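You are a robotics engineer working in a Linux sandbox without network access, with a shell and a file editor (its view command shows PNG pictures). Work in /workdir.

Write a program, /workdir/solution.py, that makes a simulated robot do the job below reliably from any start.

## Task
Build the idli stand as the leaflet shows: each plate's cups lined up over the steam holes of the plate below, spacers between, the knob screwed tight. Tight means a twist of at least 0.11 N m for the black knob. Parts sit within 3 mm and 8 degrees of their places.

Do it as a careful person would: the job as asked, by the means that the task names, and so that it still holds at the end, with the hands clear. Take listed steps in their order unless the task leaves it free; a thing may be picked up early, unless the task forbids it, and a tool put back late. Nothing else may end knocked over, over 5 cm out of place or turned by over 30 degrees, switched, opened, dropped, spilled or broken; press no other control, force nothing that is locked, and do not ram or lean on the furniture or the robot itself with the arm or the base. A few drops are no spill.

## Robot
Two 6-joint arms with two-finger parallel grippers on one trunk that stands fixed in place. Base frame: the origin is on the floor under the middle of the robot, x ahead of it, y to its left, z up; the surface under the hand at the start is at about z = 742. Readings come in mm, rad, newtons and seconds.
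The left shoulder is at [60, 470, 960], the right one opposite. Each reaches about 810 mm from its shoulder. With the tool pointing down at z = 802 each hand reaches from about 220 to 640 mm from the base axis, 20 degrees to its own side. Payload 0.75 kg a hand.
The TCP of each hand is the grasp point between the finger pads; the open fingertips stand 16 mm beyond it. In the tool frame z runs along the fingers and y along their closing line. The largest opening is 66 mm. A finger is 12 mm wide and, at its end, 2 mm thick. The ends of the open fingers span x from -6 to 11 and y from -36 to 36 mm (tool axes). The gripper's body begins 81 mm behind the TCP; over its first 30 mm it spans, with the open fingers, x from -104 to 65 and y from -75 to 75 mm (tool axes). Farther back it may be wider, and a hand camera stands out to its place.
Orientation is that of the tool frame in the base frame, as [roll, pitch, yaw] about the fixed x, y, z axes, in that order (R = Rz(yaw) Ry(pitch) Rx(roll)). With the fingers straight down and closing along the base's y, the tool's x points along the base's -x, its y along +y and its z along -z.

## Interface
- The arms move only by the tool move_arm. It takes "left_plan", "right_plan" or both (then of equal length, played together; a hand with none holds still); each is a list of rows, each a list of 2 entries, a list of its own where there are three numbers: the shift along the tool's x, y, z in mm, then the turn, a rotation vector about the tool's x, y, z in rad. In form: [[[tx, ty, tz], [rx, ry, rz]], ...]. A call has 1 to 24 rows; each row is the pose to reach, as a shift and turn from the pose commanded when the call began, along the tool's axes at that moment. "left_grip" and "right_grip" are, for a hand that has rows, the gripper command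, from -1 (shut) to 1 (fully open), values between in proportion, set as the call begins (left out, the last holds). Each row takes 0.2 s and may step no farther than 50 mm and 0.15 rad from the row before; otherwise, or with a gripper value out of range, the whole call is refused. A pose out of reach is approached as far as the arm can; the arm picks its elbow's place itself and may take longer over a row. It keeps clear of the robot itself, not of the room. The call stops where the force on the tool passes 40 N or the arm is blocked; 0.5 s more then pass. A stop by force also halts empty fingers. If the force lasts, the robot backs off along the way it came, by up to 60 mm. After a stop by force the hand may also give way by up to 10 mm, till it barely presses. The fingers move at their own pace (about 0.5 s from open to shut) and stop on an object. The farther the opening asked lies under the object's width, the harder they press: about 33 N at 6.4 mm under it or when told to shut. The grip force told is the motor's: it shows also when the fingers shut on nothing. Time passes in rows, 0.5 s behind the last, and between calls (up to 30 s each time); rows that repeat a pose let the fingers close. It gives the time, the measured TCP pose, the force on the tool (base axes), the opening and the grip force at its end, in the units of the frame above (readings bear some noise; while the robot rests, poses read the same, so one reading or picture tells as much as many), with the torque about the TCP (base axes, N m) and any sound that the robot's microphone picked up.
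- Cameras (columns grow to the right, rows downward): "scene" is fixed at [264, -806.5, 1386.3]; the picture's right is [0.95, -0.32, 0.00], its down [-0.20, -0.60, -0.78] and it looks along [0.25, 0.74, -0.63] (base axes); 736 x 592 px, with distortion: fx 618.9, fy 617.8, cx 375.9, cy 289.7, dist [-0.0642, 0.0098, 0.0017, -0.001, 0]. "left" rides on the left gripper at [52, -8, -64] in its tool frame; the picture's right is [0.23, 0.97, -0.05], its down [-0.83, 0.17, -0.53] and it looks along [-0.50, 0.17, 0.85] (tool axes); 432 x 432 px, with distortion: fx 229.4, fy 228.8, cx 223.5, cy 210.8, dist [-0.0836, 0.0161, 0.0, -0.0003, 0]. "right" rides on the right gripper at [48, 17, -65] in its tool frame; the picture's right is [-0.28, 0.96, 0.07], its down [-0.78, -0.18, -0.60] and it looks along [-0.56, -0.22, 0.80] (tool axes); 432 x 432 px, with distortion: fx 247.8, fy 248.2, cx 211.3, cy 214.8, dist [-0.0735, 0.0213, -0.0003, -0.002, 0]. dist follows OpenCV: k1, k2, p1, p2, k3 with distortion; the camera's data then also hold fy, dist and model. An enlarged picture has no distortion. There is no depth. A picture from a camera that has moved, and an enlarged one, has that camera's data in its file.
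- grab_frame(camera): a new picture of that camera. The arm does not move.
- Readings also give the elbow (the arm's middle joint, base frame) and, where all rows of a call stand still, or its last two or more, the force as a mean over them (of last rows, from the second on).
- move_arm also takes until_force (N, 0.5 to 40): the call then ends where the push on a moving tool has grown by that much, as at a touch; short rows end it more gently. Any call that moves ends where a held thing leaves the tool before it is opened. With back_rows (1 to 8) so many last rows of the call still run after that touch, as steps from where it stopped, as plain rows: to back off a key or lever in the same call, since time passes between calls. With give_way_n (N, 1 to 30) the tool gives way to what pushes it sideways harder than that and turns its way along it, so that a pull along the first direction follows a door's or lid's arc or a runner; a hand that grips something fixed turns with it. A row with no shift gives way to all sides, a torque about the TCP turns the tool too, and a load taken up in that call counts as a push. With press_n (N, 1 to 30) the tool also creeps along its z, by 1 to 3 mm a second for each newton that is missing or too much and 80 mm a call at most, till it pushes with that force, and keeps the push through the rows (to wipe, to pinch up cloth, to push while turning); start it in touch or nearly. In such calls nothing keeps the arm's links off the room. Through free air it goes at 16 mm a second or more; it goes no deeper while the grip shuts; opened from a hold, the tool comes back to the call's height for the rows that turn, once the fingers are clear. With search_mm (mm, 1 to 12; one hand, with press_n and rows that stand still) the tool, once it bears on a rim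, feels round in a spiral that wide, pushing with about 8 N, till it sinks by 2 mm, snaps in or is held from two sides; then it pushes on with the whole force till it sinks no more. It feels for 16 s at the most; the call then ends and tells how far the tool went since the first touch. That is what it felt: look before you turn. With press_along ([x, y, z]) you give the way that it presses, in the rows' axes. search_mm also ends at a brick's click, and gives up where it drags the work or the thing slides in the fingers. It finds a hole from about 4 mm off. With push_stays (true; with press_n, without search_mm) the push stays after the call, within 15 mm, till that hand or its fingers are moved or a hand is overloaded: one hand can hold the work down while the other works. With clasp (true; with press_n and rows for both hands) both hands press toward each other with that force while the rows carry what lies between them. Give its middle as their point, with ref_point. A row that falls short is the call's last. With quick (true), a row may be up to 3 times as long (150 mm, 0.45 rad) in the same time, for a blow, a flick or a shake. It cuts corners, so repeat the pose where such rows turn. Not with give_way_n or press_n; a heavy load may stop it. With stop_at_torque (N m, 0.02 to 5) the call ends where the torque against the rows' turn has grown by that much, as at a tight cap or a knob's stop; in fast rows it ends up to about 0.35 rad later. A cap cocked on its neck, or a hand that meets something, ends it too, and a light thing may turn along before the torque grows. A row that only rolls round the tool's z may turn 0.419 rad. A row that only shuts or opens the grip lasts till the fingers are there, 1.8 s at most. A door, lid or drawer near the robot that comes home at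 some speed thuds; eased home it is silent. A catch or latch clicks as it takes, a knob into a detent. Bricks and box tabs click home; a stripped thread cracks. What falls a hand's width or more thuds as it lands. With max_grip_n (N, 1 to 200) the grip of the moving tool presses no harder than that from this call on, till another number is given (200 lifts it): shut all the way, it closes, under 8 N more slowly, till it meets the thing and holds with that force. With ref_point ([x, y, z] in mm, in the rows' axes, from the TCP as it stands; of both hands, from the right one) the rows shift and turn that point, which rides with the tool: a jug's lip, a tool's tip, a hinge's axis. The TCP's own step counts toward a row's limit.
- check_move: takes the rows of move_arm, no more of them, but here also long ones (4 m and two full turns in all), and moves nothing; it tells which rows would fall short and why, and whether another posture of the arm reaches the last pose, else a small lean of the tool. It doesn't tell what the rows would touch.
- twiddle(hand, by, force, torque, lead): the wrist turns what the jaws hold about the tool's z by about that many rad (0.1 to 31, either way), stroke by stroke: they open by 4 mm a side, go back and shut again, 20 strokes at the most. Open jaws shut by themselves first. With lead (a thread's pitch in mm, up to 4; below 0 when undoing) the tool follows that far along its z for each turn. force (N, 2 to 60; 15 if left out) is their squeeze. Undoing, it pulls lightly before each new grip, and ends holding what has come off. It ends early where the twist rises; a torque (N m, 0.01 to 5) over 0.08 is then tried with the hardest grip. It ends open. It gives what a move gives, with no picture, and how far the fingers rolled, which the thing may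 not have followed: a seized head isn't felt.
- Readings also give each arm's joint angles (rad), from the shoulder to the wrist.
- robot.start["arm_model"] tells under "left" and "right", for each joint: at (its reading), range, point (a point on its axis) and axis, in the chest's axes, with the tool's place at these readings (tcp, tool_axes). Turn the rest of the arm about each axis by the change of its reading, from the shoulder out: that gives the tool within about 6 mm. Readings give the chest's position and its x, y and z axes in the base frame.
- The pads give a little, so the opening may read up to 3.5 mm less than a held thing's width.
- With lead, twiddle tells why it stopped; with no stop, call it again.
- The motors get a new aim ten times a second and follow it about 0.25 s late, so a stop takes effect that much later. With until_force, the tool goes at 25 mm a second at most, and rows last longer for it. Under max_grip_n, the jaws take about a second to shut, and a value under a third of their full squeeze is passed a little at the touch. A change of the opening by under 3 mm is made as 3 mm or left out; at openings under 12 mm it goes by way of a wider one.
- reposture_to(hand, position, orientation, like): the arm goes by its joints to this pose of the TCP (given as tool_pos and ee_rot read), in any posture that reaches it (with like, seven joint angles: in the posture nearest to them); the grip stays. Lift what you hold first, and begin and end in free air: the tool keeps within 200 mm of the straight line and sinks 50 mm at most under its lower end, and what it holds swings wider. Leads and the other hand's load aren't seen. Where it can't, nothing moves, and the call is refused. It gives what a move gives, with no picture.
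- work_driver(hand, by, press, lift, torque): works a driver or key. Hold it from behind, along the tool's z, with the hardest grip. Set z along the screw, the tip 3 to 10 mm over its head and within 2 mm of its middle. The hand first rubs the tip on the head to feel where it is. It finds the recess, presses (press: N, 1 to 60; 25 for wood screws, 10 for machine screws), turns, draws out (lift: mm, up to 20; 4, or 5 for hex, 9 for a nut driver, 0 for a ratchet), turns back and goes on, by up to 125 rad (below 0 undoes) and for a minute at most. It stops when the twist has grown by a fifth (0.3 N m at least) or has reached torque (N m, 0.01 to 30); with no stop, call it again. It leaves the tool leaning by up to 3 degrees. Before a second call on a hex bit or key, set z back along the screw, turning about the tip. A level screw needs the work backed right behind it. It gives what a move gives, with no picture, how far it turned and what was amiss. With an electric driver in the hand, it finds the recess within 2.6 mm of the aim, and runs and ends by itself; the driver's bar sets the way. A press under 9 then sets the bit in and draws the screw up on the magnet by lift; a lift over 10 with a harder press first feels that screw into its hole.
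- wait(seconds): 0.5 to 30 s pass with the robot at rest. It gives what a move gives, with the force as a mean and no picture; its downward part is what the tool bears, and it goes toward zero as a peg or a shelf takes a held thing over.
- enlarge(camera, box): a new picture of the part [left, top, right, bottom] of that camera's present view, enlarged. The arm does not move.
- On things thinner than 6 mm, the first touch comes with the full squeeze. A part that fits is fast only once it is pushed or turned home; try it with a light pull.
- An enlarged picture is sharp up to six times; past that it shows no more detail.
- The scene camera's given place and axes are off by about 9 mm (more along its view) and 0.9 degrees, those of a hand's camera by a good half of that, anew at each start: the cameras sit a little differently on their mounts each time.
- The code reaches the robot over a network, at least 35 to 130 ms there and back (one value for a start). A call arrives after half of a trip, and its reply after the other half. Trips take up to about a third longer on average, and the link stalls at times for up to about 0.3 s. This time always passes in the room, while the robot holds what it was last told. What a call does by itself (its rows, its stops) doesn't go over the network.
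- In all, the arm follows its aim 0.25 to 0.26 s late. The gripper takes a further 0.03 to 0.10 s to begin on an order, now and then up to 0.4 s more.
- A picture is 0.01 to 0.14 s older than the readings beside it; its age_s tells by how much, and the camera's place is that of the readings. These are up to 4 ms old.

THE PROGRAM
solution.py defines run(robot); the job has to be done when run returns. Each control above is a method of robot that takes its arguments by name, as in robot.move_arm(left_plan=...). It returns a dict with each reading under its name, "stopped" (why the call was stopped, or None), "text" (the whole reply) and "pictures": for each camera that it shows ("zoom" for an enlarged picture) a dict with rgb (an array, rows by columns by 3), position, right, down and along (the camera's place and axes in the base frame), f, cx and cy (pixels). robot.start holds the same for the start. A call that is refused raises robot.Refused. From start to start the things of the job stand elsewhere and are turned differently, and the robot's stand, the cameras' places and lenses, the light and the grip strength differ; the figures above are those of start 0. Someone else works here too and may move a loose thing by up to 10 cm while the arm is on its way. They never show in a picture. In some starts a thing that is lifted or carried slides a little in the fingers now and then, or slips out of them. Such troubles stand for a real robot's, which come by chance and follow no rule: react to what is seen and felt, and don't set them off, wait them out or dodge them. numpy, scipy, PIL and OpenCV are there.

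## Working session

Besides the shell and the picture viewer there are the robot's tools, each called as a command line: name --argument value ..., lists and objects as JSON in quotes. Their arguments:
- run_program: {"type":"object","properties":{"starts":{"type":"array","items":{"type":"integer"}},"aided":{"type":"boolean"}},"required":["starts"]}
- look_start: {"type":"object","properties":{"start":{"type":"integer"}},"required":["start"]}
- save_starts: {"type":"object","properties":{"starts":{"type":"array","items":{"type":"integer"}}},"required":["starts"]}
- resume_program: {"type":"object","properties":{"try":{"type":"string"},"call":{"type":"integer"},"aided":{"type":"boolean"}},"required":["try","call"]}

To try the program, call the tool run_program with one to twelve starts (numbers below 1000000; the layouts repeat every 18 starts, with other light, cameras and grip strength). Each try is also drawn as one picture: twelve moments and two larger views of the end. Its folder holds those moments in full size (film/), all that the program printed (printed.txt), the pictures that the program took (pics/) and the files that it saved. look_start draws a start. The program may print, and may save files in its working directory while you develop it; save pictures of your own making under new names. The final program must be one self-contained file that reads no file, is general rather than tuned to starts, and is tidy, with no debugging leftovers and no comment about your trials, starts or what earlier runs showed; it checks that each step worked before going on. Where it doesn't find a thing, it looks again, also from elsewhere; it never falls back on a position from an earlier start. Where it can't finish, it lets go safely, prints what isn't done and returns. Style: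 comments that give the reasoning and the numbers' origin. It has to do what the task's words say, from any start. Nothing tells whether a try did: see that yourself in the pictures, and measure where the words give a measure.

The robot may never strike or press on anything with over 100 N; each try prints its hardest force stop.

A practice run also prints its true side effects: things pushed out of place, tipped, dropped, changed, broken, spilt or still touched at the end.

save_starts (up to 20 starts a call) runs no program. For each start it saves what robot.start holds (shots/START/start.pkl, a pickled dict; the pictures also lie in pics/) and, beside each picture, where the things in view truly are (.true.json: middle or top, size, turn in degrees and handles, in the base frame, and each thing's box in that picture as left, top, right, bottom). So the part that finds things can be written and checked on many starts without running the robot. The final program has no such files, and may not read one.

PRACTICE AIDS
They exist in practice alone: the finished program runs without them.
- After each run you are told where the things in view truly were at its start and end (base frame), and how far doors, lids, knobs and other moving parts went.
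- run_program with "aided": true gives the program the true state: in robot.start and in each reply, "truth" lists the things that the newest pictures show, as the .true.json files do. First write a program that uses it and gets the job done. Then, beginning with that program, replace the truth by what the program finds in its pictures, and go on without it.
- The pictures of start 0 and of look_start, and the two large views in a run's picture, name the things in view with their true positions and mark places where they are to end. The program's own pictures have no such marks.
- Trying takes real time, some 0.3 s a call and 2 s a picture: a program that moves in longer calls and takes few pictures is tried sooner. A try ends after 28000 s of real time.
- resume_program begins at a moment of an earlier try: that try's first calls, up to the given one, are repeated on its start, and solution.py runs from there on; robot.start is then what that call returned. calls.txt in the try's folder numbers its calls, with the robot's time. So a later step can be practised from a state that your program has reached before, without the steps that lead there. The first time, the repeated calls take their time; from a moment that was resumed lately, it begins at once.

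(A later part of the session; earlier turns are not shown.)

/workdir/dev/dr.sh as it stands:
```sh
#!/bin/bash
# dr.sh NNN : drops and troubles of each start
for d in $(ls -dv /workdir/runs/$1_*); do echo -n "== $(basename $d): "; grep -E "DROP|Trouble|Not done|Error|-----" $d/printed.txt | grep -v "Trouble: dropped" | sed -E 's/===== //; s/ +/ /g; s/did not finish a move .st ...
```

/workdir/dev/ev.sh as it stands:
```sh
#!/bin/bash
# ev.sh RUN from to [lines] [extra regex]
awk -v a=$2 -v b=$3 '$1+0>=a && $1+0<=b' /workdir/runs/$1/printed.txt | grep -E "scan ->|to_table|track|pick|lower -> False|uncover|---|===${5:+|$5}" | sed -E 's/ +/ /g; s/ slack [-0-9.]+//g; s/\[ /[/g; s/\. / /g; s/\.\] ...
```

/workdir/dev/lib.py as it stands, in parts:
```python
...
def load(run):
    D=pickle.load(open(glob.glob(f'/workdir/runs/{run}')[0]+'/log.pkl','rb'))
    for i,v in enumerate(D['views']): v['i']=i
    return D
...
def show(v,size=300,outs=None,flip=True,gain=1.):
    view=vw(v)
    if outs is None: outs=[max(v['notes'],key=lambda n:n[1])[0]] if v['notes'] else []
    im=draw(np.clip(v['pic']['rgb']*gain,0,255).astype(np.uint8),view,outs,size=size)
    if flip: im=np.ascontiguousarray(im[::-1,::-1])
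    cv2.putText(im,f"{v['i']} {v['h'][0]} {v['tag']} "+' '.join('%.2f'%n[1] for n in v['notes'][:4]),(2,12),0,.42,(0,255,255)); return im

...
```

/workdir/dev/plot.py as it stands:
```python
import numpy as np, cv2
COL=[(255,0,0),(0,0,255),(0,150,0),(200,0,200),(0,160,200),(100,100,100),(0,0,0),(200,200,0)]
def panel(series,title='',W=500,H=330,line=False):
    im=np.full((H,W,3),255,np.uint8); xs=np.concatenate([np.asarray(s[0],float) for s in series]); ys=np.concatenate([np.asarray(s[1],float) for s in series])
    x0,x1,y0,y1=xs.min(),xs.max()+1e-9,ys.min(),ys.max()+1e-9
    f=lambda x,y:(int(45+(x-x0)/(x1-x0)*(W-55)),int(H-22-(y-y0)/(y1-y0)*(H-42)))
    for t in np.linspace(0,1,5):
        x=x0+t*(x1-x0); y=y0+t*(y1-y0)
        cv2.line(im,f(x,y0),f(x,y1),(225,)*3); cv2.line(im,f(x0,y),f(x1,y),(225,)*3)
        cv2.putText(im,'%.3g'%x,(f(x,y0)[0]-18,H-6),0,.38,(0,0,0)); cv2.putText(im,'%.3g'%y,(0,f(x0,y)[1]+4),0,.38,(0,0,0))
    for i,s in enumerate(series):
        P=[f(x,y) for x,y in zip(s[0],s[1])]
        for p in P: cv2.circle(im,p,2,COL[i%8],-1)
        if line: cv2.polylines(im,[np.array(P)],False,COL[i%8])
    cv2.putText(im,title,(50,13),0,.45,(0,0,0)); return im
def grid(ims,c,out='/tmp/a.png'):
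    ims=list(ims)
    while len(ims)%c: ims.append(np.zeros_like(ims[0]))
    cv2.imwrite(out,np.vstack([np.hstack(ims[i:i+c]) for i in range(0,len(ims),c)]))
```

run_program --starts '[18,19,20,21,22,23,24,25]' --aided true

```text
start 18: the program ran to its end; ended at 2878 s after 2104 calls; force stops 0; side effects: none; picture: runs/043_start18/film.png
truly, at the start (base frame, mm): idli stand foot middle [493.0, -49.0, 808.0], turned -9.0 degrees; idli plate middle [507.0, 101.0, 752.0], turned -77.0 degrees; steel spacer middle [344.0, 114.0, 750.0], turned 44.0 degrees; idli plate middle [509.0, -240.0, 752.0], turned -27.0 degrees; steel spacer middle [372.0, 131.0, 750.0], turned 6.0 degrees; idli plate middle [439.0, 274.0, 752.0], turned -4.0 degrees; steel spacer middle [266.0, -149.0, 750.0], turned -101.0 degrees; idli plate middle [328.0, -366.0, 752.0], turned -75.0 degrees; black knob middle [295.0, -5.0, 755.0], turned -92.0 degrees
truly, at the end (base frame, mm): idli stand foot middle [360.0, -26.0, 808.0], turned 21.0 degrees; idli plate middle [360.0, -26.0, 766.0], turned -121.0 degrees; steel spacer middle [396.0, -48.0, 765.0], turned 120.0 degrees; idli plate middle [360.0, -25.0, 794.0], turned 61.0 degrees; steel spacer middle [361.0, -27.0, 783.0], turned 6.0 degrees; idli plate middle [360.0, -26.0, 822.0], turned 0.0 degrees; steel spacer middle [360.0, -26.0, 811.0], turned 58.0 degrees; idli plate middle [328.0, -366.0, 752.0], turned -75.0 degrees; black knob middle [330.0, -180.0, 755.0], turned -84.0 degrees

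start 19: the program ran to its end; ended at 1376 s after 1368 calls; force stops 0; side effects: none; picture: runs/043_start19/film.png
truly, at the start (base frame, mm): idli stand foot middle [556.0, -162.0, 817.0], turned -109.0 degrees; idli plate middle [554.0, 50.0, 759.0], turned -79.0 degrees; steel spacer middle [335.0, 21.0, 756.0], turned -54.0 degrees; idli plate middle [504.0, -367.0, 759.0], turned -19.0 degrees; steel spacer middle [285.0, -114.0, 756.0], turned -52.0 degrees; idli plate middle [415.0, 170.0, 759.0], turned 7.0 degrees; steel spacer middle [372.0, -342.0, 756.0], turned -81.0 degrees; idli plate middle [307.0, -450.0, 759.0], turned -76.0 degrees; black knob middle [319.0, -288.0, 762.0], turned 18.0 degrees
truly, at the end (base frame, mm): idli stand foot middle [453.0, -131.0, 817.0], turned -99.0 degrees; idli plate middle [453.0, -130.0, 773.0], turned -94.0 degrees; steel spacer middle [452.0, -131.0, 820.0], turned -96.0 degrees; idli plate middle [452.0, -131.0, 802.0], turned -34.0 degrees; steel spacer middle [453.0, -130.0, 791.0], turned -60.0 degrees; idli plate middle [453.0, -131.0, 860.0], turned -34.0 degrees; steel spacer middle [452.0, -131.0, 849.0], turned -65.0 degrees; idli plate middle [452.0, -131.0, 831.0], turned -94.0 degrees; black knob middle [453.0, -131.0, 889.0], turned -22.0 degrees

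start 20: the program ran to its end; ended at 1962 s after 1731 calls; force stops 1, the hardest at 40 N; side effects: none; picture: runs/043_start20/film.png
truly, at the start (base frame, mm): idli stand foot middle [434.0, 27.0, 805.0], turned -97.0 degrees; idli plate middle [502.0, 210.0, 748.0], turned -94.0 degrees; steel spacer middle [346.0, 157.0, 746.0], turned 97.0 degrees; idli plate middle [465.0, -170.0, 748.0], turned -27.0 degrees; steel spacer middle [278.0, 67.0, 746.0], turned -84.0 degrees; idli plate middle [363.0, 339.0, 748.0], turned -14.0 degrees; steel spacer middle [332.0, -162.0, 746.0], turned -104.0 degrees; idli plate middle [366.0, -333.0, 748.0], turned -74.0 degrees; black knob middle [320.0, -83.0, 751.0], turned 75.0 degrees; leaflet middle [755.0, 88.0, 863.0], turned -89.0 degrees
truly, at the end (base frame, mm): idli stand foot middle [400.0, 57.0, 805.0], turned -76.0 degrees; idli plate middle [400.0, 57.0, 762.0], turned -120.0 degrees; steel spacer middle [400.0, 56.0, 808.0], turned 30.0 degrees; idli plate middle [400.0, 57.0, 790.0], turned -59.0 degrees; idli plate middle [400.0, 57.0, 819.0], turned 1.0 degrees; idli plate middle [401.0, 57.0, 847.0], turned -59.0 degrees; black knob middle [400.0, 57.0, 875.0], turned 112.0 degrees

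start 21: the program ran to its end; ended at 2067 s after 1709 calls; force stops 0; side effects: none; picture: runs/043_start21/film.png
truly, at the start (base frame, mm): idli stand foot middle [453.0, -14.0, 812.0], turned -97.0 degrees; idli plate middle [537.0, 146.0, 755.0], turned -86.0 degrees; steel spacer middle [311.0, -22.0, 753.0], turned -125.0 degrees; idli plate middle [545.0, -231.0, 755.0], turned -62.0 degrees; steel spacer middle [408.0, 62.0, 753.0], turned -108.0 degrees; idli plate middle [384.0, 205.0, 755.0], turned 17.0 degrees; steel spacer middle [305.0, -125.0, 753.0], turned -77.0 degrees; idli plate middle [349.0, -376.0, 755.0], turned -82.0 degrees; black knob middle [387.0, -173.0, 758.0], turned -56.0 degrees
truly, at the end (base frame, mm): idli stand foot middle [298.0, 18.0, 812.0], turned -94.0 degrees; idli plate middle [297.0, 17.0, 769.0], turned -58.0 degrees; steel spacer middle [298.0, 17.0, 787.0], turned -153.0 degrees; idli plate middle [298.0, 18.0, 826.0], turned -57.0 degrees; steel spacer middle [298.0, 18.0, 844.0], turned 141.0 degrees; idli plate middle [298.0, 18.0, 797.0], turned 2.0 degrees; steel spacer middle [298.0, 17.0, 815.0], turned -56.0 degrees; idli plate middle [297.0, 18.0, 854.0], turned 4.0 degrees; black knob middle [298.0, 18.0, 883.0], turned 173.0 degrees

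start 22: the program ran to its end; ended at 1704 s after 1812 calls; force stops 0; side effects: none; picture: runs/043_start22/film.png
truly, at the start (base frame, mm): idli stand foot middle [403.0, -85.0, 808.0], turned -87.0 degrees; idli plate middle [470.0, 140.0, 750.0], turned -78.0 degrees; steel spacer middle [349.0, 80.0, 747.0], turned -152.0 degrees; idli plate middle [496.0, -268.0, 750.0], turned -57.0 degrees; steel spacer middle [227.0, -8.0, 747.0], turned -55.0 degrees; idli plate middle [312.0, 275.0, 750.0], turned 17.0 degrees; steel spacer middle [327.0, -189.0, 747.0], turned 34.0 degrees; idli plate middle [355.0, -406.0, 750.0], turned -81.0 degrees; black knob middle [322.0, -123.0, 753.0], turned -46.0 degrees; leaflet middle [753.0, -154.0, 872.0], turned -79.0 degrees
truly, at the end (base frame, mm): idli stand foot middle [335.0, -36.0, 808.0], turned -79.0 degrees; idli plate middle [335.0, -37.0, 764.0], turned -104.0 degrees; steel spacer middle [334.0, -36.0, 840.0], turned -141.0 degrees; idli plate middle [334.0, -36.0, 793.0], turned -44.0 degrees; idli plate middle [334.0, -35.0, 822.0], turned 18.0 degrees; steel spacer middle [334.0, -36.0, 811.0], turned 54.0 degrees; idli plate middle [335.0, -37.0, 851.0], turned -42.0 degrees; black knob middle [335.0, -36.0, 881.0], turned -52.0 degrees

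start 23: the program ran to its end; ended at 1168 s after 1203 calls; force stops 0; side effects: none; picture: runs/043_start23/film.png
truly, at the start (base frame, mm): idli stand foot middle [474.0, 27.0, 802.0], turned -94.0 degrees; idli plate middle [548.0, 200.0, 747.0], turned -74.0 degrees; steel spacer middle [259.0, 151.0, 744.0], turned -46.0 degrees; idli plate middle [539.0, -175.0, 747.0], turned -33.0 degrees; steel spacer middle [392.0, 84.0, 744.0], turned -50.0 degrees; idli plate middle [363.0, 382.0, 747.0], turned -5.0 degrees; steel spacer middle [310.0, -133.0, 744.0], turned -50.0 degrees; idli plate middle [330.0, -271.0, 747.0], turned -83.0 degrees; black knob middle [331.0, 60.0, 750.0], turned 127.0 degrees
truly, at the end (base frame, mm): idli stand foot middle [405.0, -51.0, 802.0], turned -95.0 degrees; idli plate middle [548.0, 200.0, 747.0], turned -74.0 degrees; steel spacer middle [259.0, 151.0, 744.0], turned -46.0 degrees; idli plate middle [403.0, -67.0, 811.0], turned 15.0 degrees; steel spacer middle [392.0, 84.0, 744.0], turned -50.0 degrees; idli plate middle [363.0, 382.0, 747.0], turned -5.0 degrees; steel spacer middle [310.0, -133.0, 744.0], turned -50.0 degrees; idli plate middle [328.0, -273.0, 747.0], turned -83.0 degrees; black knob middle [280.0, 75.0, 750.0], turned 139.0 degrees

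start 24: the program ran to its end; ended at 2514 s after 2101 calls; force stops 0; side effects: none; picture: runs/043_start24/film.png
truly, at the start (base frame, mm): idli stand foot middle [364.0, -107.0, 801.0], turned -88.0 degrees; idli plate middle [504.0, 86.0, 747.0], turned -100.0 degrees; steel spacer middle [279.0, 26.0, 745.0], turned -68.0 degrees; idli plate middle [456.0, -269.0, 747.0], turned -46.0 degrees; steel spacer middle [389.0, 52.0, 745.0], turned -138.0 degrees; idli plate middle [307.0, 197.0, 747.0], turned 23.0 degrees; steel spacer middle [243.0, -158.0, 745.0], turned 83.0 degrees; idli plate middle [331.0, -397.0, 747.0], turned -78.0 degrees; black knob middle [241.0, -86.0, 750.0], turned -45.0 degrees; leaflet middle [739.0, -57.0, 866.0], turned -74.0 degrees
truly, at the end (base frame, mm): idli stand foot middle [300.0, 32.0, 801.0], turned -80.0 degrees; idli plate middle [300.0, 31.0, 787.0], turned -101.0 degrees; steel spacer middle [299.0, 31.0, 777.0], turned -67.0 degrees; idli plate middle [299.0, 31.0, 760.0], turned -39.0 degrees; steel spacer middle [299.0, 31.0, 804.0], turned -24.0 degrees; idli plate middle [307.0, 197.0, 747.0], turned 23.0 degrees; steel spacer middle [313.0, -4.0, 760.0], turned -34.0 degrees; idli plate middle [300.0, 32.0, 814.0], turned -41.0 degrees; black knob middle [283.0, -248.0, 750.0], turned -25.0 degrees

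start 25: the program ran to its end; ended at 2343 s after 2381 calls; force stops 0; side effects: none; picture: runs/043_start25/film.png
truly, at the start (base frame, mm): idli stand foot middle [519.0, -69.0, 805.0], turned -81.0 degrees; idli plate middle [548.0, 111.0, 749.0], turned -120.0 degrees; steel spacer middle [335.0, -5.0, 747.0], turned -98.0 degrees; idli plate middle [517.0, -274.0, 749.0], turned -41.0 degrees; steel spacer middle [398.0, -66.0, 747.0], turned -51.0 degrees; idli plate middle [389.0, 193.0, 749.0], turned -9.0 degrees; steel spacer middle [331.0, -126.0, 747.0], turned -139.0 degrees; idli plate middle [414.0, -442.0, 749.0], turned -95.0 degrees; black knob middle [362.0, -206.0, 752.0], turned -132.0 degrees
truly, at the end (base frame, mm): idli stand foot middle [326.0, 34.0, 805.0], turned -62.0 degrees; idli plate middle [326.0, 35.0, 790.0], turned -47.0 degrees; steel spacer middle [326.0, 34.0, 836.0], turned -149.0 degrees; idli plate middle [326.0, 35.0, 846.0], turned 73.0 degrees; steel spacer middle [325.0, 35.0, 808.0], turned -87.0 degrees; idli plate middle [325.0, 35.0, 763.0], turned 132.0 degrees; steel spacer middle [325.0, 35.0, 780.0], turned -120.0 degrees; idli plate middle [326.0, 34.0, 818.0], turned -107.0 degrees; black knob middle [326.0, 34.0, 874.0], turned -98.0 degrees
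```

```bash
cd /workdir; dev/dr.sh 043
```

```text
== 043_start18: 69s/v38 knob0 r199; 291s/v134 foot0 r28; 446s/v185 plate0 r103; 
    576s/v238 Trouble: a plate is not seen where it was.
    778s/v306 spacer1 r54; 1373s/v520 spacer3 r60; 
    2073s/v755 Trouble: no spacer is to be seen.
    2474s/v935 Trouble: no spacer is to be seen.
    2872s/v1089 Trouble: no spacer is to be seen.
    2872s/v1089 Not done: still to go on the rod: spacer, plate, knob; the knob is not tight.
== 043_start19: 200s/v78 spacer1 r92; 
    318s/v148 Trouble: no arm can move the spacer from where it is.
    800s/v346 plate6 r230; 952s/v425 knob7 r160; 
== 043_start20:     70s/v38 Trouble: the foot is not in the hand.
    156s/v78 foot0 r115; 309s/v129 plate0 r131; 
    408s/v173 Trouble: the left arm  1 (left hand): the force on the tool passed its limit at 40 N (the 
    575s/v239 spacer1 r112; 916s/v365 spacer3 r104; 
    1008s/v407 Trouble: the left arm  5 (left hand): the held thing left the tool
    1167s/v462 plate4 r15; 1474s/v574 plate6 r318; 1635s/v628 knob7 r43; 
== 043_start21: 67s/v37 spacer0 r112; 154s/v79 foot0 r112; 
    298s/v124 Trouble: the plate is not in the hand.
    398s/v167 plate0 r23; 656s/v258 spacer1 r65; 1235s/v422 plate6 r106; 
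    1414s/v473 Trouble: a knob is not seen where it was.
    1507s/v504 knob7 r142; 
== 043_start22: 182s/v100 knob0 r183; 271s/v156 plate0 r157; 359s/v205 foot0 r48; 705s/v298 spacer3 r59; 1131s/v504 plate4 r61; 1416s/v618 plate6 r128; 1585s/v681 knob7 r174; 
== 043_start23: 70s/v33 foot0 r93; 152s/v71 knob0 r178; 245s/v111 plate0 r19; 
    438s/v263 Trouble: the stand cannot be made out where it was.
    718s/v444 Trouble: the plate does not go onto the rod.
    944s/v623 Trouble: the stand cannot be made out where it was.
    1160s/v796 Trouble: the stand cannot be made out where it was.
    1160s/v796 Not done: still to go on the rod: plate, spacer, plate, spacer, plate, spacer, plate, knob
== 043_start24: 66s/v41 knob0 r163; 157s/v87 plate0 r93; 348s/v149 spacer1 r101; 538s/v210 plate2 r99; 779s/v313 spacer3 r45; 1136s/v455 spacer5 r72; 
    1592s/v673 Trouble: no spacer is to be seen.
    2041s/v880 Trouble: no spacer is to be seen.
    2508s/v1119 Trouble: no spacer is to be seen.
    2508s/v1119 Not done: still to go on the rod: spacer, plate, knob; the knob is not tight.
== 043_start25: 154s/v77 plate0 r45; 427s/v215 spacer1 r70; 715s/v382 plate2 r74; 
    793s/v442 Trouble: the left arm  6 (left hand): the held thing left the tool
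    1037s/v578 spacer3 r124; 
    1584s/v871 Trouble: the hand does not get to a foot.
    1852s/v1017 plate6 r83; 
```

```bash
cd /workdir && awk '$1+0>=778 && $1+0<=1180' runs/043_start18/printed.txt | grep -vE "lower|track" | cut -c1-110 | head -50; echo; awk '$1+0>=340 && $1+0<=1000' runs/043_start24/printed.txt | grep -E "DROP|scan ->|find_fallen|unexpl" | cut -c1-110 | head -40
```

```text
778s v306 ===== DROP spacer 1 at [335.  43. 907.] from rod 54
780s v307 -----
795s v311 note plate [441.3 270.9 752.6] lean 0.00
798s v313 note spacer [374.  128.7 742.3] lean 0.00
800s v316 note plate [329.7 -10.5 766.9] lean 0.05
804s v321 note knob [ 330.1 -182.6  742.3] lean 0.00
804s v322 note spacer [ 266.  -151.8  742.3] lean 0.00
818s v326 note plate [ 326.3 -368.7  753.3] lean 0.01
820s v328 note plate [ 508.8 -243.6  753. ] lean 0.00
837s v336   unexplained -> None
850s v357   find_fallen -> spacer 0.33 [317. -63. 767.] lean 1.57
850s v357   find_fallen -> spacer 0.53 [353. -43. 766.] lean 1.46
850s v357   find_fallen -> spacer 0.37 [383.   1. 763.] lean 0.98
850s v357   find_fallen -> spacer 0.37 [348.  35. 763.] lean 1.06
850s v357   find_fallen -> spacer 0.25 [314.  43. 764.] lean 1.15
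850s v357   find_fallen -> spacer 0.31 [247. -34. 760.] lean 1.46
899s v378   find_fallen -> spacer 0.26 [436. 216. 750.] lean 1.09
899s v378   find_fallen -> spacer 0.24 [492. 272. 756.] lean 1.04
899s v378   find_fallen -> spacer 0.30 [488. 296. 755.] lean 1.03
899s v378   find_fallen -> spacer 0.39 [452. 315. 752.] lean 1.03
899s v378   find_fallen -> spacer 0.28 [375. 325. 749.] lean 1.42
899s v378   find_fallen -> spacer 0.31 [359. 248. 746.] lean 1.42
946s v401   find_fallen -> spacer 0.29 [ 458. -220.  752.] lean 1.62
946s v401   find_fallen -> spacer 0.25 [ 456. -261.  750.] lean 1.63
946s v401   find_fallen -> spacer 0.29 [ 464. -276.  749.] lean 1.62
946s v401   find_fallen -> spacer 0.29 [ 550. -255.  770.] lean 0.94
946s v401   find_fallen -> spacer 0.42 [ 561. -243.  752.] lean 1.10
946s v401   find_fallen -> spacer 0.30 [ 556. -221.  753.] lean 1.07
990s v422   find_fallen -> spacer 0.31 [ 363. -343.  770.] lean 1.03
990s v422   find_fallen -> spacer 0.25 [ 273. -355.  750.] lean 1.63
990s v422   find_fallen -> spacer 0.37 [ 274. -385.  753.] lean 1.58
990s v422   find_fallen -> spacer 0.30 [ 284. -403.  757.] lean 1.55
990s v422   find_fallen -> spacer 0.33 [ 368. -406.  748.] lean 0.96
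990s v422   find_fallen -> spacer 0.35 [ 375. -340.  747.] lean 1.05
990s v422   unexplained -> [210.  26.]
1040s v432   find_fallen -> spacer 0.24 [197.  20. 741.] lean 1.62
1040s v432   unexplained -> [208. -40.]
1062s v440   find_fallen -> spacer 0.24 [198. -10. 741.] lean 1.64
1062s v440   unexplained -> [206.  92.]
1086s v448   find_fallen -> spacer 0.30 [191.  98. 743.] lean 1.39
1086s v448   unexplained -> [ 208. -108.]
1108s v457   find_fallen -> spacer 0.14 [ 192. -114.  754.] lean 1.37
1108s v457   unexplained -> [206. 158.]
1131s v463   find_fallen -> spacer 0.29 [190. 136. 742.] lean 1.38
1131s v463   unexplained -> [ 208. -178.]
1152s v470   find_fallen -> spacer 0.23 [ 202. -201.  761.] lean 1.36
1152s v470   unexplained -> [206. 224.]
1175s v476   find_fallen -> spacer 0.22 [193. 202. 741.] lean 1.71
1175s v476   unexplained -> [666. -86.]

348s v149 ===== DROP spacer 1 at [ 272. -148.  838.] from rod 101
408s v185   unexplained -> [224. 264.]
408s v185   scan -> foot[ 365. -109.  737.] kpppsss
538s v210 ===== DROP plate 2 at [417. -27. 894.] from rod 99
600s v251   unexplained -> [222. 418.]
600s v251   scan -> foot[ 364. -112.  737.] plate[423. -24. 757.]! kppss
686s v289   unexplained -> [222. 430.]
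686s v289   scan -> foot[ 363. -110.  737.] kpppss
779s v313 ===== DROP spacer 3 at [369. -66. 888.] from rod 45
839s v349   unexplained -> [420. -52.]
850s v359   find_fallen -> spacer 0.29 [398. -59. 751.] lean 1.36
850s v359   unexplained -> None
868s v383   find_fallen -> spacer 0.39 [401. -75. 784.] lean 1.04
868s v383   find_fallen -> spacer 0.69 [361. -66. 786.] lean 1.57
868s v383   find_fallen -> spacer 0.28 [338. -86. 786.] lean 1.08
868s v383   find_fallen -> spacer 0.33 [ 344. -134.  787.] lean 1.19
868s v383   find_fallen -> spacer 0.29 [ 348. -161.  785.] lean 1.59
868s v383   find_fallen -> spacer 0.29 [410. -99. 795.] lean 0.98
868s v383   scan -> foot[ 364. -111.  737.] spacer[361. -66. 786.]! kpps
988s v417   unexplained -> [418. -50.]
988s v417   scan -> foot[ 364. -111.  737.] kppss
```

```bash
cd /workdir && cat dev/sv.py; dev/ev.sh 043_start23 240 1000 30 "note plate .* [78][0-9][0-9]\.[0-9]\] lean [01]\.[1-9]"
```

```text
# sv.py run size cols sel...   sel: tag | a-b | n
from lib import *
D=load(sys.argv[1]); V=D['views']; size,cols=int(sys.argv[2]),int(sys.argv[3]); L=[]
for s in sys.argv[4:]:
    if s[0].isdigit():
        a,_,b=s.partition('-'); L+=V[int(a):int(b or a)+1]
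    else: L+=[v for v in V if v['tag']==s]
import os
if os.path.exists('/tmp/a.png'): os.remove('/tmp/a.png')
grid([show(v,size) for v in L],cols)
245s v111 = DROP plate 0 at [417 -63 899] from rod 19
247s v112 -----
425s v257 scan -> foot[403 -48 737] kpppsss
438s v263 -----
641s v427 scan -> foot[403 -47 737] kpppsss
646s v429 add = plate
660s v436 pick right plate[331 -267 748] tilt 0.00 turn 0.00
663s v437 track -> plate w 33.8 [0.75]
673s v438 track -> plate w 13.8 [0.39 0.76 0.76 0.74 0.74]
680s v439 track -> plate w 13.8 [0.59 0.58 0.57 0.54 0.56]
688s v440 lower -> False gap [-0.25 -0.14 21.15] lag -5.6 tilt 0.03 turn -0.20 w 13.8
690s v441 track -> plate w 13.8 [0.62 0.59 0.55 0.59 0.64]
706s v442 lower -> False gap [0.6 -0.44 20.12] lag -5.8 tilt 0.12 turn -0.23 w 13.8
708s v443 track -> plate w 13.8 [0.64 0.62 0.63 0.64 0.60]
716s v444 lower -> False gap [0.59 -0.44 20.01] lag -6.0 tilt 0.15 turn -0.23 w 13.8
718s v444 -----
719s v444 to_table -> holds 1 best 0.00 spots 6 right tilt 0.15 turn -0.23 -> [330 -270 748] lean 0.00 tilt 0.15 turn -0.11
738s v444 lower -> False gap [-0.48 -0.69 1.69] lag -5.8 tilt 0.15 turn -0.11 w 13.8
930s v617 scan -> foot[403 -46 737] kpppsss
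944s v623 -----
```

```bash
cd /workdir/dev && python - <<'E'
from lib import *
A=load('043_start18')['views']; B=load('043_start24')['views']; C=load('043_start23')['views']
a=[v for v in A[337:358] if v['tag']=='search']; print([v['i'] for v in a])
L=[a[1],a[7],a[13],A[307]]+[B[i] for i in (384,385,386,387)]+[C[112],C[258],C[260],C[262]]
grid([show(v,300) for v in L],4)
E
cd ..; awk '$1+0>=868 && $1+0<=1240' runs/043_start24/printed.txt | grep -E "DROP|scan ->|find_fallen|unexpl|track|move" | cut -c1-110 | head -30
```

```text
[338, 339, 340, 341, 342, 343, 345, 346, 347, 348, 349, 350, 352, 353, 354, 355, 356, 357]
868s v383   find_fallen -> spacer 0.39 [401. -75. 784.] lean 1.04
868s v383   find_fallen -> spacer 0.69 [361. -66. 786.] lean 1.57
868s v383   find_fallen -> spacer 0.28 [338. -86. 786.] lean 1.08
868s v383   find_fallen -> spacer 0.33 [ 344. -134.  787.] lean 1.19
868s v383   find_fallen -> spacer 0.29 [ 348. -161.  785.] lean 1.59
868s v383   find_fallen -> spacer 0.29 [410. -99. 795.] lean 0.98
868s v383   scan -> foot[ 364. -111.  737.] spacer[361. -66. 786.]! kpps
868s v383 move ======= spacer[361. -66. 786.]!(([ 340. -290.], [ 440. -340.], [ 440. -460.], [ 290. -300.]))
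903s v384   track -> spacer w 27.6 [0.79] [-0.   -0.    0.16] [-0.23  0.08 -0.  ]
913s v385   track -> spacer w 14.7 [0.41 0.60 0.51 0.63 0.60] [ 7.22 -1.71 -0.89] [-0.25  0.46  0.38]
922s v386   track -> spacer w 14.7 [0.72] [ 0.41 -0.1  -0.24] [0.82 1.38 0.4 ]
988s v417   unexplained -> [418. -50.]
988s v417   scan -> foot[ 364. -111.  737.] kppss
1005s v427   track -> spacer w 27.7 [0.88] [0.44 0.05 0.  ] [ 0.    0.   -5.36]
1016s v428   track -> spacer w 15.5 [0.87] [ 0.38  0.37 -0.28] [-0.07  0.1  -1.89]
1022s v429   track -> spacer w 15.5 [0.84] [ 0.05  0.07 -0.22] [ 0.15  0.26 -1.99]
1062s v440   track -> plate w 33.5 [0.90] [-0.83  0.36  0.36] [-0.45  0.01  0.17]
1073s v441   track -> plate w 14.1 [0.86] [ 0.06  0.6  -1.14] [-0.31 -0.89 -0.3 ]
1081s v442   track -> plate w 14.0 [0.58 0.58 0.66 0.58 0.61] [-0.05 -0.3   0.41] [ 0.7   1.01 -3.76]
1100s v444   track -> plate w 14.0 [0.74] [ 0.07  0.13 -0.93] [-0.62 -0.87 -0.32]
1122s v454   track -> spacer w 28.0 [0.89] [ 0.59 -0.03  0.  ] [ 0.    0.   -3.13]
1132s v455   track -> spacer w 14.8 [0.87] [-0.12  0.76 -0.58] [0.03 0.26 1.44]
1136s v455 ===== DROP spacer 5 at [ 369. -183.  873.] from rod 72
1196s v489   unexplained -> [440. -80.]
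1208s v500   find_fallen -> spacer 0.25 [ 438. -111.  748.] lean 1.27
1208s v500   unexplained -> [420. -50.]
1226s v509   find_fallen -> spacer 0.22 [421. -80. 760.] lean 1.37
1226s v509   unexplained -> [ 214. -176.]
```

View /tmp/a.png

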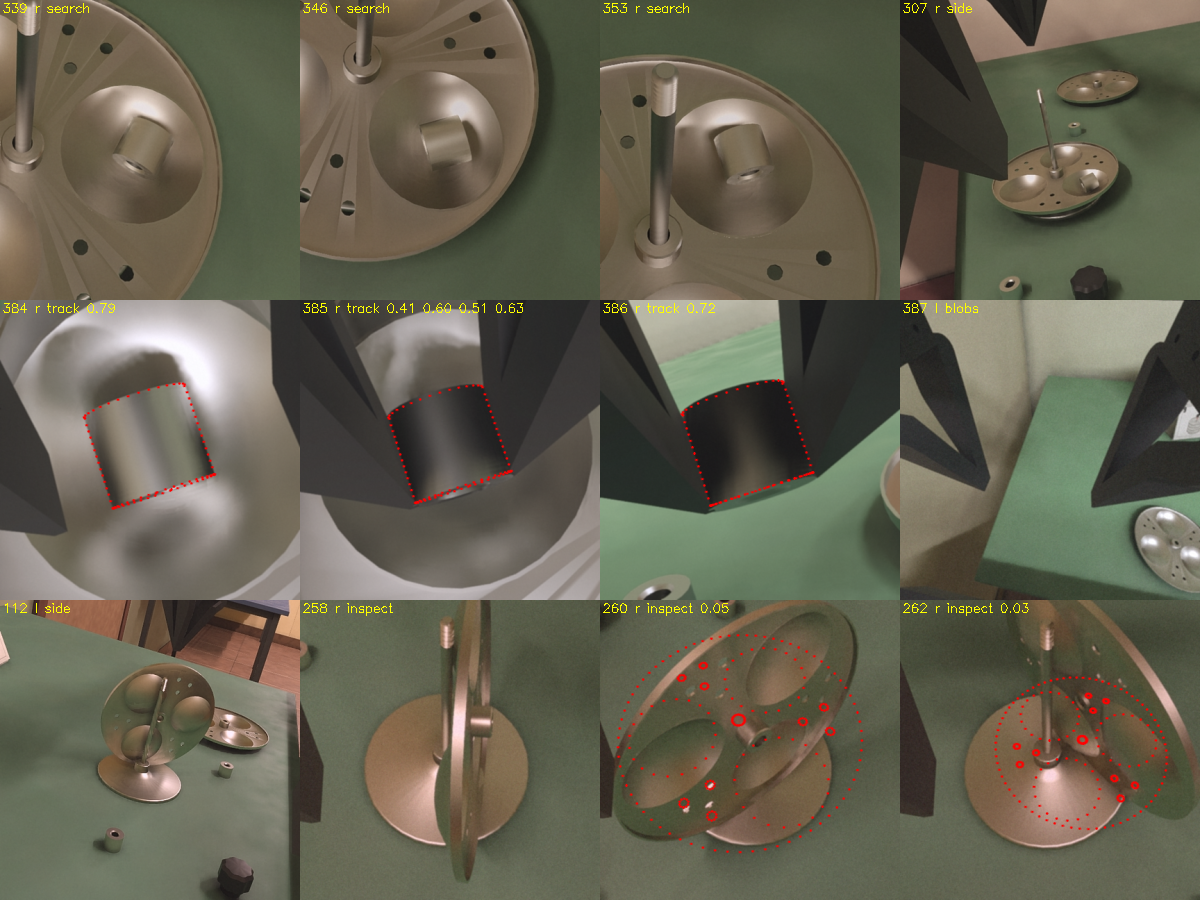

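```bash
cd /workdir && dev/ev.sh 043_start20 300 420 12; awk '$1>=396 && $1<=412' runs/043_start20/steps.txt | cut -c1-150; dev/ev.sh 043_start25 1037 1700 22
```

```text
306s v129 track -> plate w 14.0 [0.87]
309s v129 = DROP plate 0 at [463 176 857] from rod 131
313s v130 -----
374s v168 scan -> foot[402 59 737] kppppsss
377s v170 move = plate[461 178 748]
377s v170 to_table -> holds 251 best 0.00 spots 5 left tilt 0.00 turn 0.00 -> [510 200 748] lean 0.00 tilt 0.00 turn 0.02
377s v170 pick left plate[461 178 748] tilt 0.00 turn 0.00
380s v171 track -> plate w 34.1 [0.89]
390s v172 track -> plate w 14.0 [0.87]
393s v173 track -> plate w 14.0 [0.83]
408s v173 -----
410s v173 to_table -> holds 1 best 0.00 spots 6 left tilt 0.03 turn 0.02 -> [510 200 748] lean 0.00 tilt 0.01 turn 0.02

396.3 l trim<lower 1 tip [509.6 200.1 757.9] ax [ 0.3 -0.3] yaw 60.1 lead [  2 -11   2  -2  -7   3] F [1.3, -0.2, 1.7] w 14.0  
397.1 l trim<lower 1 tip [508.8 200.8 753.4] ax [ 0.3 -0.3] yaw 60.1 lead [ 2 -9 -3 -2 -1  2] F [1.0, -1.5, 1.6] w 14.0  
397.9 l trim<lower 1 tip [507.8 201.1 750.8] ax [ 0.2 -0.2] yaw 60.1 lead [ 2 -7 -6 -2 -4  3] F [-3.1, 2.0, 4.3] w 14.0  
398.7 l trim<lower 1 tip [507.8 201.1 750.7] ax [ 0.2 -0.2] yaw 60.1 lead [  2  -4  -6  -3 -11   4] F [-6.4, 3.2, 5.8] w 14.0  
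399.6 l trim<lower 1 tip [509.6 200.3 750.4] ax [ 0.3 -0.3] yaw 60.1 lead [  2  -6   2  -2 -18   2] F [-8.0, 5.1, 9.3] w 14.0  
400.4 l trim<lower 1 tip [510.6 200.  750.4] ax [ 0.7 -0.5] yaw 60.1 lead [  2  -2   1  -2 -13   2] F [-4.0, 1.4, 8.9] w 14.0  
401.2 l trim<lower 1 tip [511.2 199.7 750.3] ax [ 0.9 -0.6] yaw 60.2 lead [  1  -2   4  -2 -13   3] F [-3.2, 1.2, 10.8] w 14.0  
402.0 l trim<lower 1 tip [511.5 199.2 750.1] ax [ 0.9 -0.7] yaw 60.1 lead [  1  -2   8  -1 -12   2] F [2.3, -2.0, 13.7] w 14.0  
402.8 l trim<lower 1 tip [511.5 199.1 749.9] ax [ 1.2 -0.9] yaw 60.2 lead [ 1  2  4 -1 -3  3] F [0.9, -0.9, 12.4] w 14.0  
403.6 l trim<lower 1 tip [511.5 199.1 749.9] ax [ 1.2 -0.9] yaw 60.2 lead [ 2  2  7 -1 -3  3] F [-0.9, 0.2, 13.2] w 14.0  
404.6 l trim<lower 1 tip [511.5 199.1 749.9] ax [ 1.2 -0.9] yaw 60.2 lead [ 2  2  9 -1 -1  2] F [5.0, -4.2, 12.6] w 14.0  
405.6 l trim<lower 1 tip [511.4 199.1 750. ] ax [ 1.3 -1. ] yaw 60.1 lead [ 2  5  8 -1  4  2] F [-0.9, 0.5, 9.8] w 14.0  
406.4 l trim<lower 1 tip [511.4 199.1 750. ] ax [ 1.3 -1. ] yaw 60.1 lead [ 2  5 11  0  4  2] F [6.0, -2.6, 11.2] w 14.0  
407.2 l trim<lower 1 tip [511.  199.5 749.7] ax [ 1.3 -0.9] yaw 60.1 lead [ 2  6 12  0  5  1] F [-1.1, 0.6, 11.6] w 14.0  
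408.1 l grip<set_down 4 tip [508.4 198.6 749.1] ax [ 0.8 -0.9] yaw 60.3 lead [0 0 0 0 0 0] F [0.7, -0.9, 4.5] w 34.1 stopped in row 1 (left hand): the
409.5 l rise<put_back 4 tip [511.7 198.2 784.8] ax [ 1.6 -1.1] yaw 60.3 lead [ -1 -23  -3  -7   4   6] F [0.9, -1.3, -6.1] w 21.1  
411.1 l go<carry 5 tip [509.1 200.8 790.6] ax [ 0.2 -0.3] yaw 59.7 lead [ 0 -4 -1 -1  4 -6] F [0.0, -0.7, -0.4] w 21.1  
1037s v578 = DROP spacer 3 at [376 -85 817] from rod 124
1040s v579 -----
1435s v839 scan -> foot[329 30 739] kpps
1447s v842 add = spacer
1463s v848 pick right spacer[290 -181 739] tilt 0.10 turn 0.00
1467s v849 track -> spacer w 28.1 [0.76]
1477s v850 track -> spacer w 15.1 [0.83]
1484s v851 track -> spacer w 15.1 [0.79]
1509s v855 add = plate
1520s v861 pick right plate[516 -276 749] tilt 0.10 turn -0.17
1524s v862 track -> plate w 33.9 [0.88]
1534s v863 track -> plate w 14.5 [0.87]
1543s v864 track -> plate w 14.5 [0.85]
1561s v866 track -> plate w 14.5 [0.56 0.56 0.58 0.57 0.58]
1570s v869 add = spacer
1570s v869 uncover [326.91 29.81 738.74]
1570s v869 move = foot[327 30 739]
1570s v869 to_table -> holds 402 best 0.00 spots 1 right tilt 0.10 turn 0.00 -> [490 -290 739] lean 0.00 tilt 0.10 turn 0.13
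1570s v869 pick right foot[327 30 739] tilt 0.10 turn 0.00
1584s v871 -----
1655s v941 scan -> foot[327 30 739] spacer[318 -142 746]! kp
1655s v941 move = spacer[318 -142 746]!
```

```bash
cd /workdir && awk '$1+0>=1037 && $1+0<=1200' runs/043_start25/printed.txt | grep -E "DROP|scan ->|find_fallen|unexpl|note" | cut -c1-110 | head -22; awk '$1+0>=1584 && $1+0<=1656' runs/043_start25/printed.txt | grep -E "DROP|scan ->|find_fallen|unexpl|note|lower" | cut -c1-110 | head; awk '$1>=1578 && $1<=1587' runs/043_start25/steps.txt | cut -c1-150
```

```text
1037s v578 ===== DROP spacer 3 at [376. -85. 817.] from rod 124
1062s v601 note plate [328.5  30.4 790.5] lean 0.02
1064s v606 note spacer [ 289.7 -181.2  738.7] lean 0.00
1078s v615 note plate [ 412.3 -444.2  749.6] lean 0.00
1078s v617 note knob [ 360.9 -207.4  738.7] lean 0.00
1082s v620 note plate [ 515.7 -275.9  749.9] lean 0.00
1098s v634   unexplained -> [ 324. -144.]
1111s v648   find_fallen -> spacer 0.50 [ 333. -147.  747.] lean 1.61
1111s v648   unexplained -> None
1136s v680   find_fallen -> spacer 0.33 [302.  80. 786.] lean 1.53
1136s v680   find_fallen -> spacer 0.25 [292.  72. 793.] lean 1.55
1136s v680   find_fallen -> spacer 0.30 [291.   7. 790.] lean 1.25
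1136s v680   find_fallen -> spacer 0.28 [368.  -7. 789.] lean 1.10
1136s v680   find_fallen -> spacer 0.33 [379.  13. 791.] lean 0.76
1136s v680   find_fallen -> spacer 0.34 [366.  60. 790.] lean 1.06
1185s v707   find_fallen -> spacer 0.29 [ 465. -296.  747.] lean 1.62
1185s v707   find_fallen -> spacer 0.27 [ 557. -305.  756.] lean 1.02
1185s v707   find_fallen -> spacer 0.41 [ 574. -282.  739.] lean 1.03
1185s v707   find_fallen -> spacer 0.30 [ 568. -268.  754.] lean 1.03
1185s v707   find_fallen -> spacer 0.27 [ 482. -232.  746.] lean 1.62
1185s v707   find_fallen -> spacer 0.35 [ 434. -250.  747.] lean 1.52
1584s v871   lower -> True gap [-0.82 -2.37 -3.27] lag -5.9 tilt 0.10 turn -0.00 slack 0.34 w 33.9
1606s v894 note plate [326.9  29.8 818.6] lean 0.02
1623s v908 note plate [ 412.2 -443.9  749.1] lean 0.00
1631s v915 note knob [ 362.4 -208.3  738.7] lean 0.00
1643s v925   unexplained -> [ 326. -146.]
1655s v941   find_fallen -> spacer 0.66 [ 318. -142.  746.] lean 1.57
1655s v941 note spacer [ 317.9 -142.   746.1] lean 1.57
1655s v941   unexplained -> [242. -46.]
1655s v941   scan -> foot[327.  30. 739.] spacer[ 318. -142.  746.]! kp
1578.0 r trim<lower 1 tip [326.7  29.8 884.5] ax [2.  3.4] yaw 151.8 lead [ -2  -3 -21   3   1  -1] F [-4.6, -8.1, 0.8] w 33.9  
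1578.8 r trim<lower 1 tip [325.7  27.8 876. ] ax [1.7 2.9] yaw 151.9 lead [ -2  -4 -19   2   8   0] F [2.3, 4.8, 3.0] w 33.9  
1579.7 r trim<lower 1 tip [325.7  28.  874.7] ax [1.7 2.9] yaw 151.9 lead [ -2   0 -18   2   1   0] F [-2.1, -3.8, 1.4] w 33.9  
1580.4 r trim<lower 1 tip [326.   28.4 870.4] ax [1.6 2.9] yaw 152.0 lead [ -2  -2 -18   2  -1   2] F [-2.8, -4.7, 1.5] w 33.9  
1581.2 r trim<lower 1 tip [325.6  27.6 864.2] ax [1.6 2.7] yaw 152.0 lead [ -3   0 -17   2   5   3] F [1.2, 2.6, 3.6] w 33.9  
1582.0 r trim<lower 1 tip [325.3  27.1 858.3] ax [1.4 2.3] yaw 152.0 lead [ -3  -3 -19   2   1   3] F [-3.9, -5.4, 1.5] w 33.9  
1582.7 r trim<lower 1 tip [325.1  26.6 852.2] ax [1.1 2. ] yaw 152.1 lead [ -3  -6 -21   1  -3   3] F [-7.0, -12.7, 0.2] w 33.9  
1583.5 r trim<lower 1 tip [327.4  29.5 852.1] ax [1.6 2.7] yaw 151.9 lead [ -2  -2 -17   2   1   1] F [-2.8, -4.3, 1.8] w 33.9  
1584.2 r trim<lower 1 tip [326.1  27.4 845.3] ax [1.4 2.5] yaw 152.0 lead [ -2   1 -22   2  10   3] F [1.9, 4.0, 2.5] w 33.9  
1586.6 r rise<withdraw 5 tip [326.8  28.5 885.5] ax [1.5 2.6] yaw 151.7 lead [ -1 -32 -32   0  14   6] F [-0.6, -0.4, -5.0] w 33.9  
```

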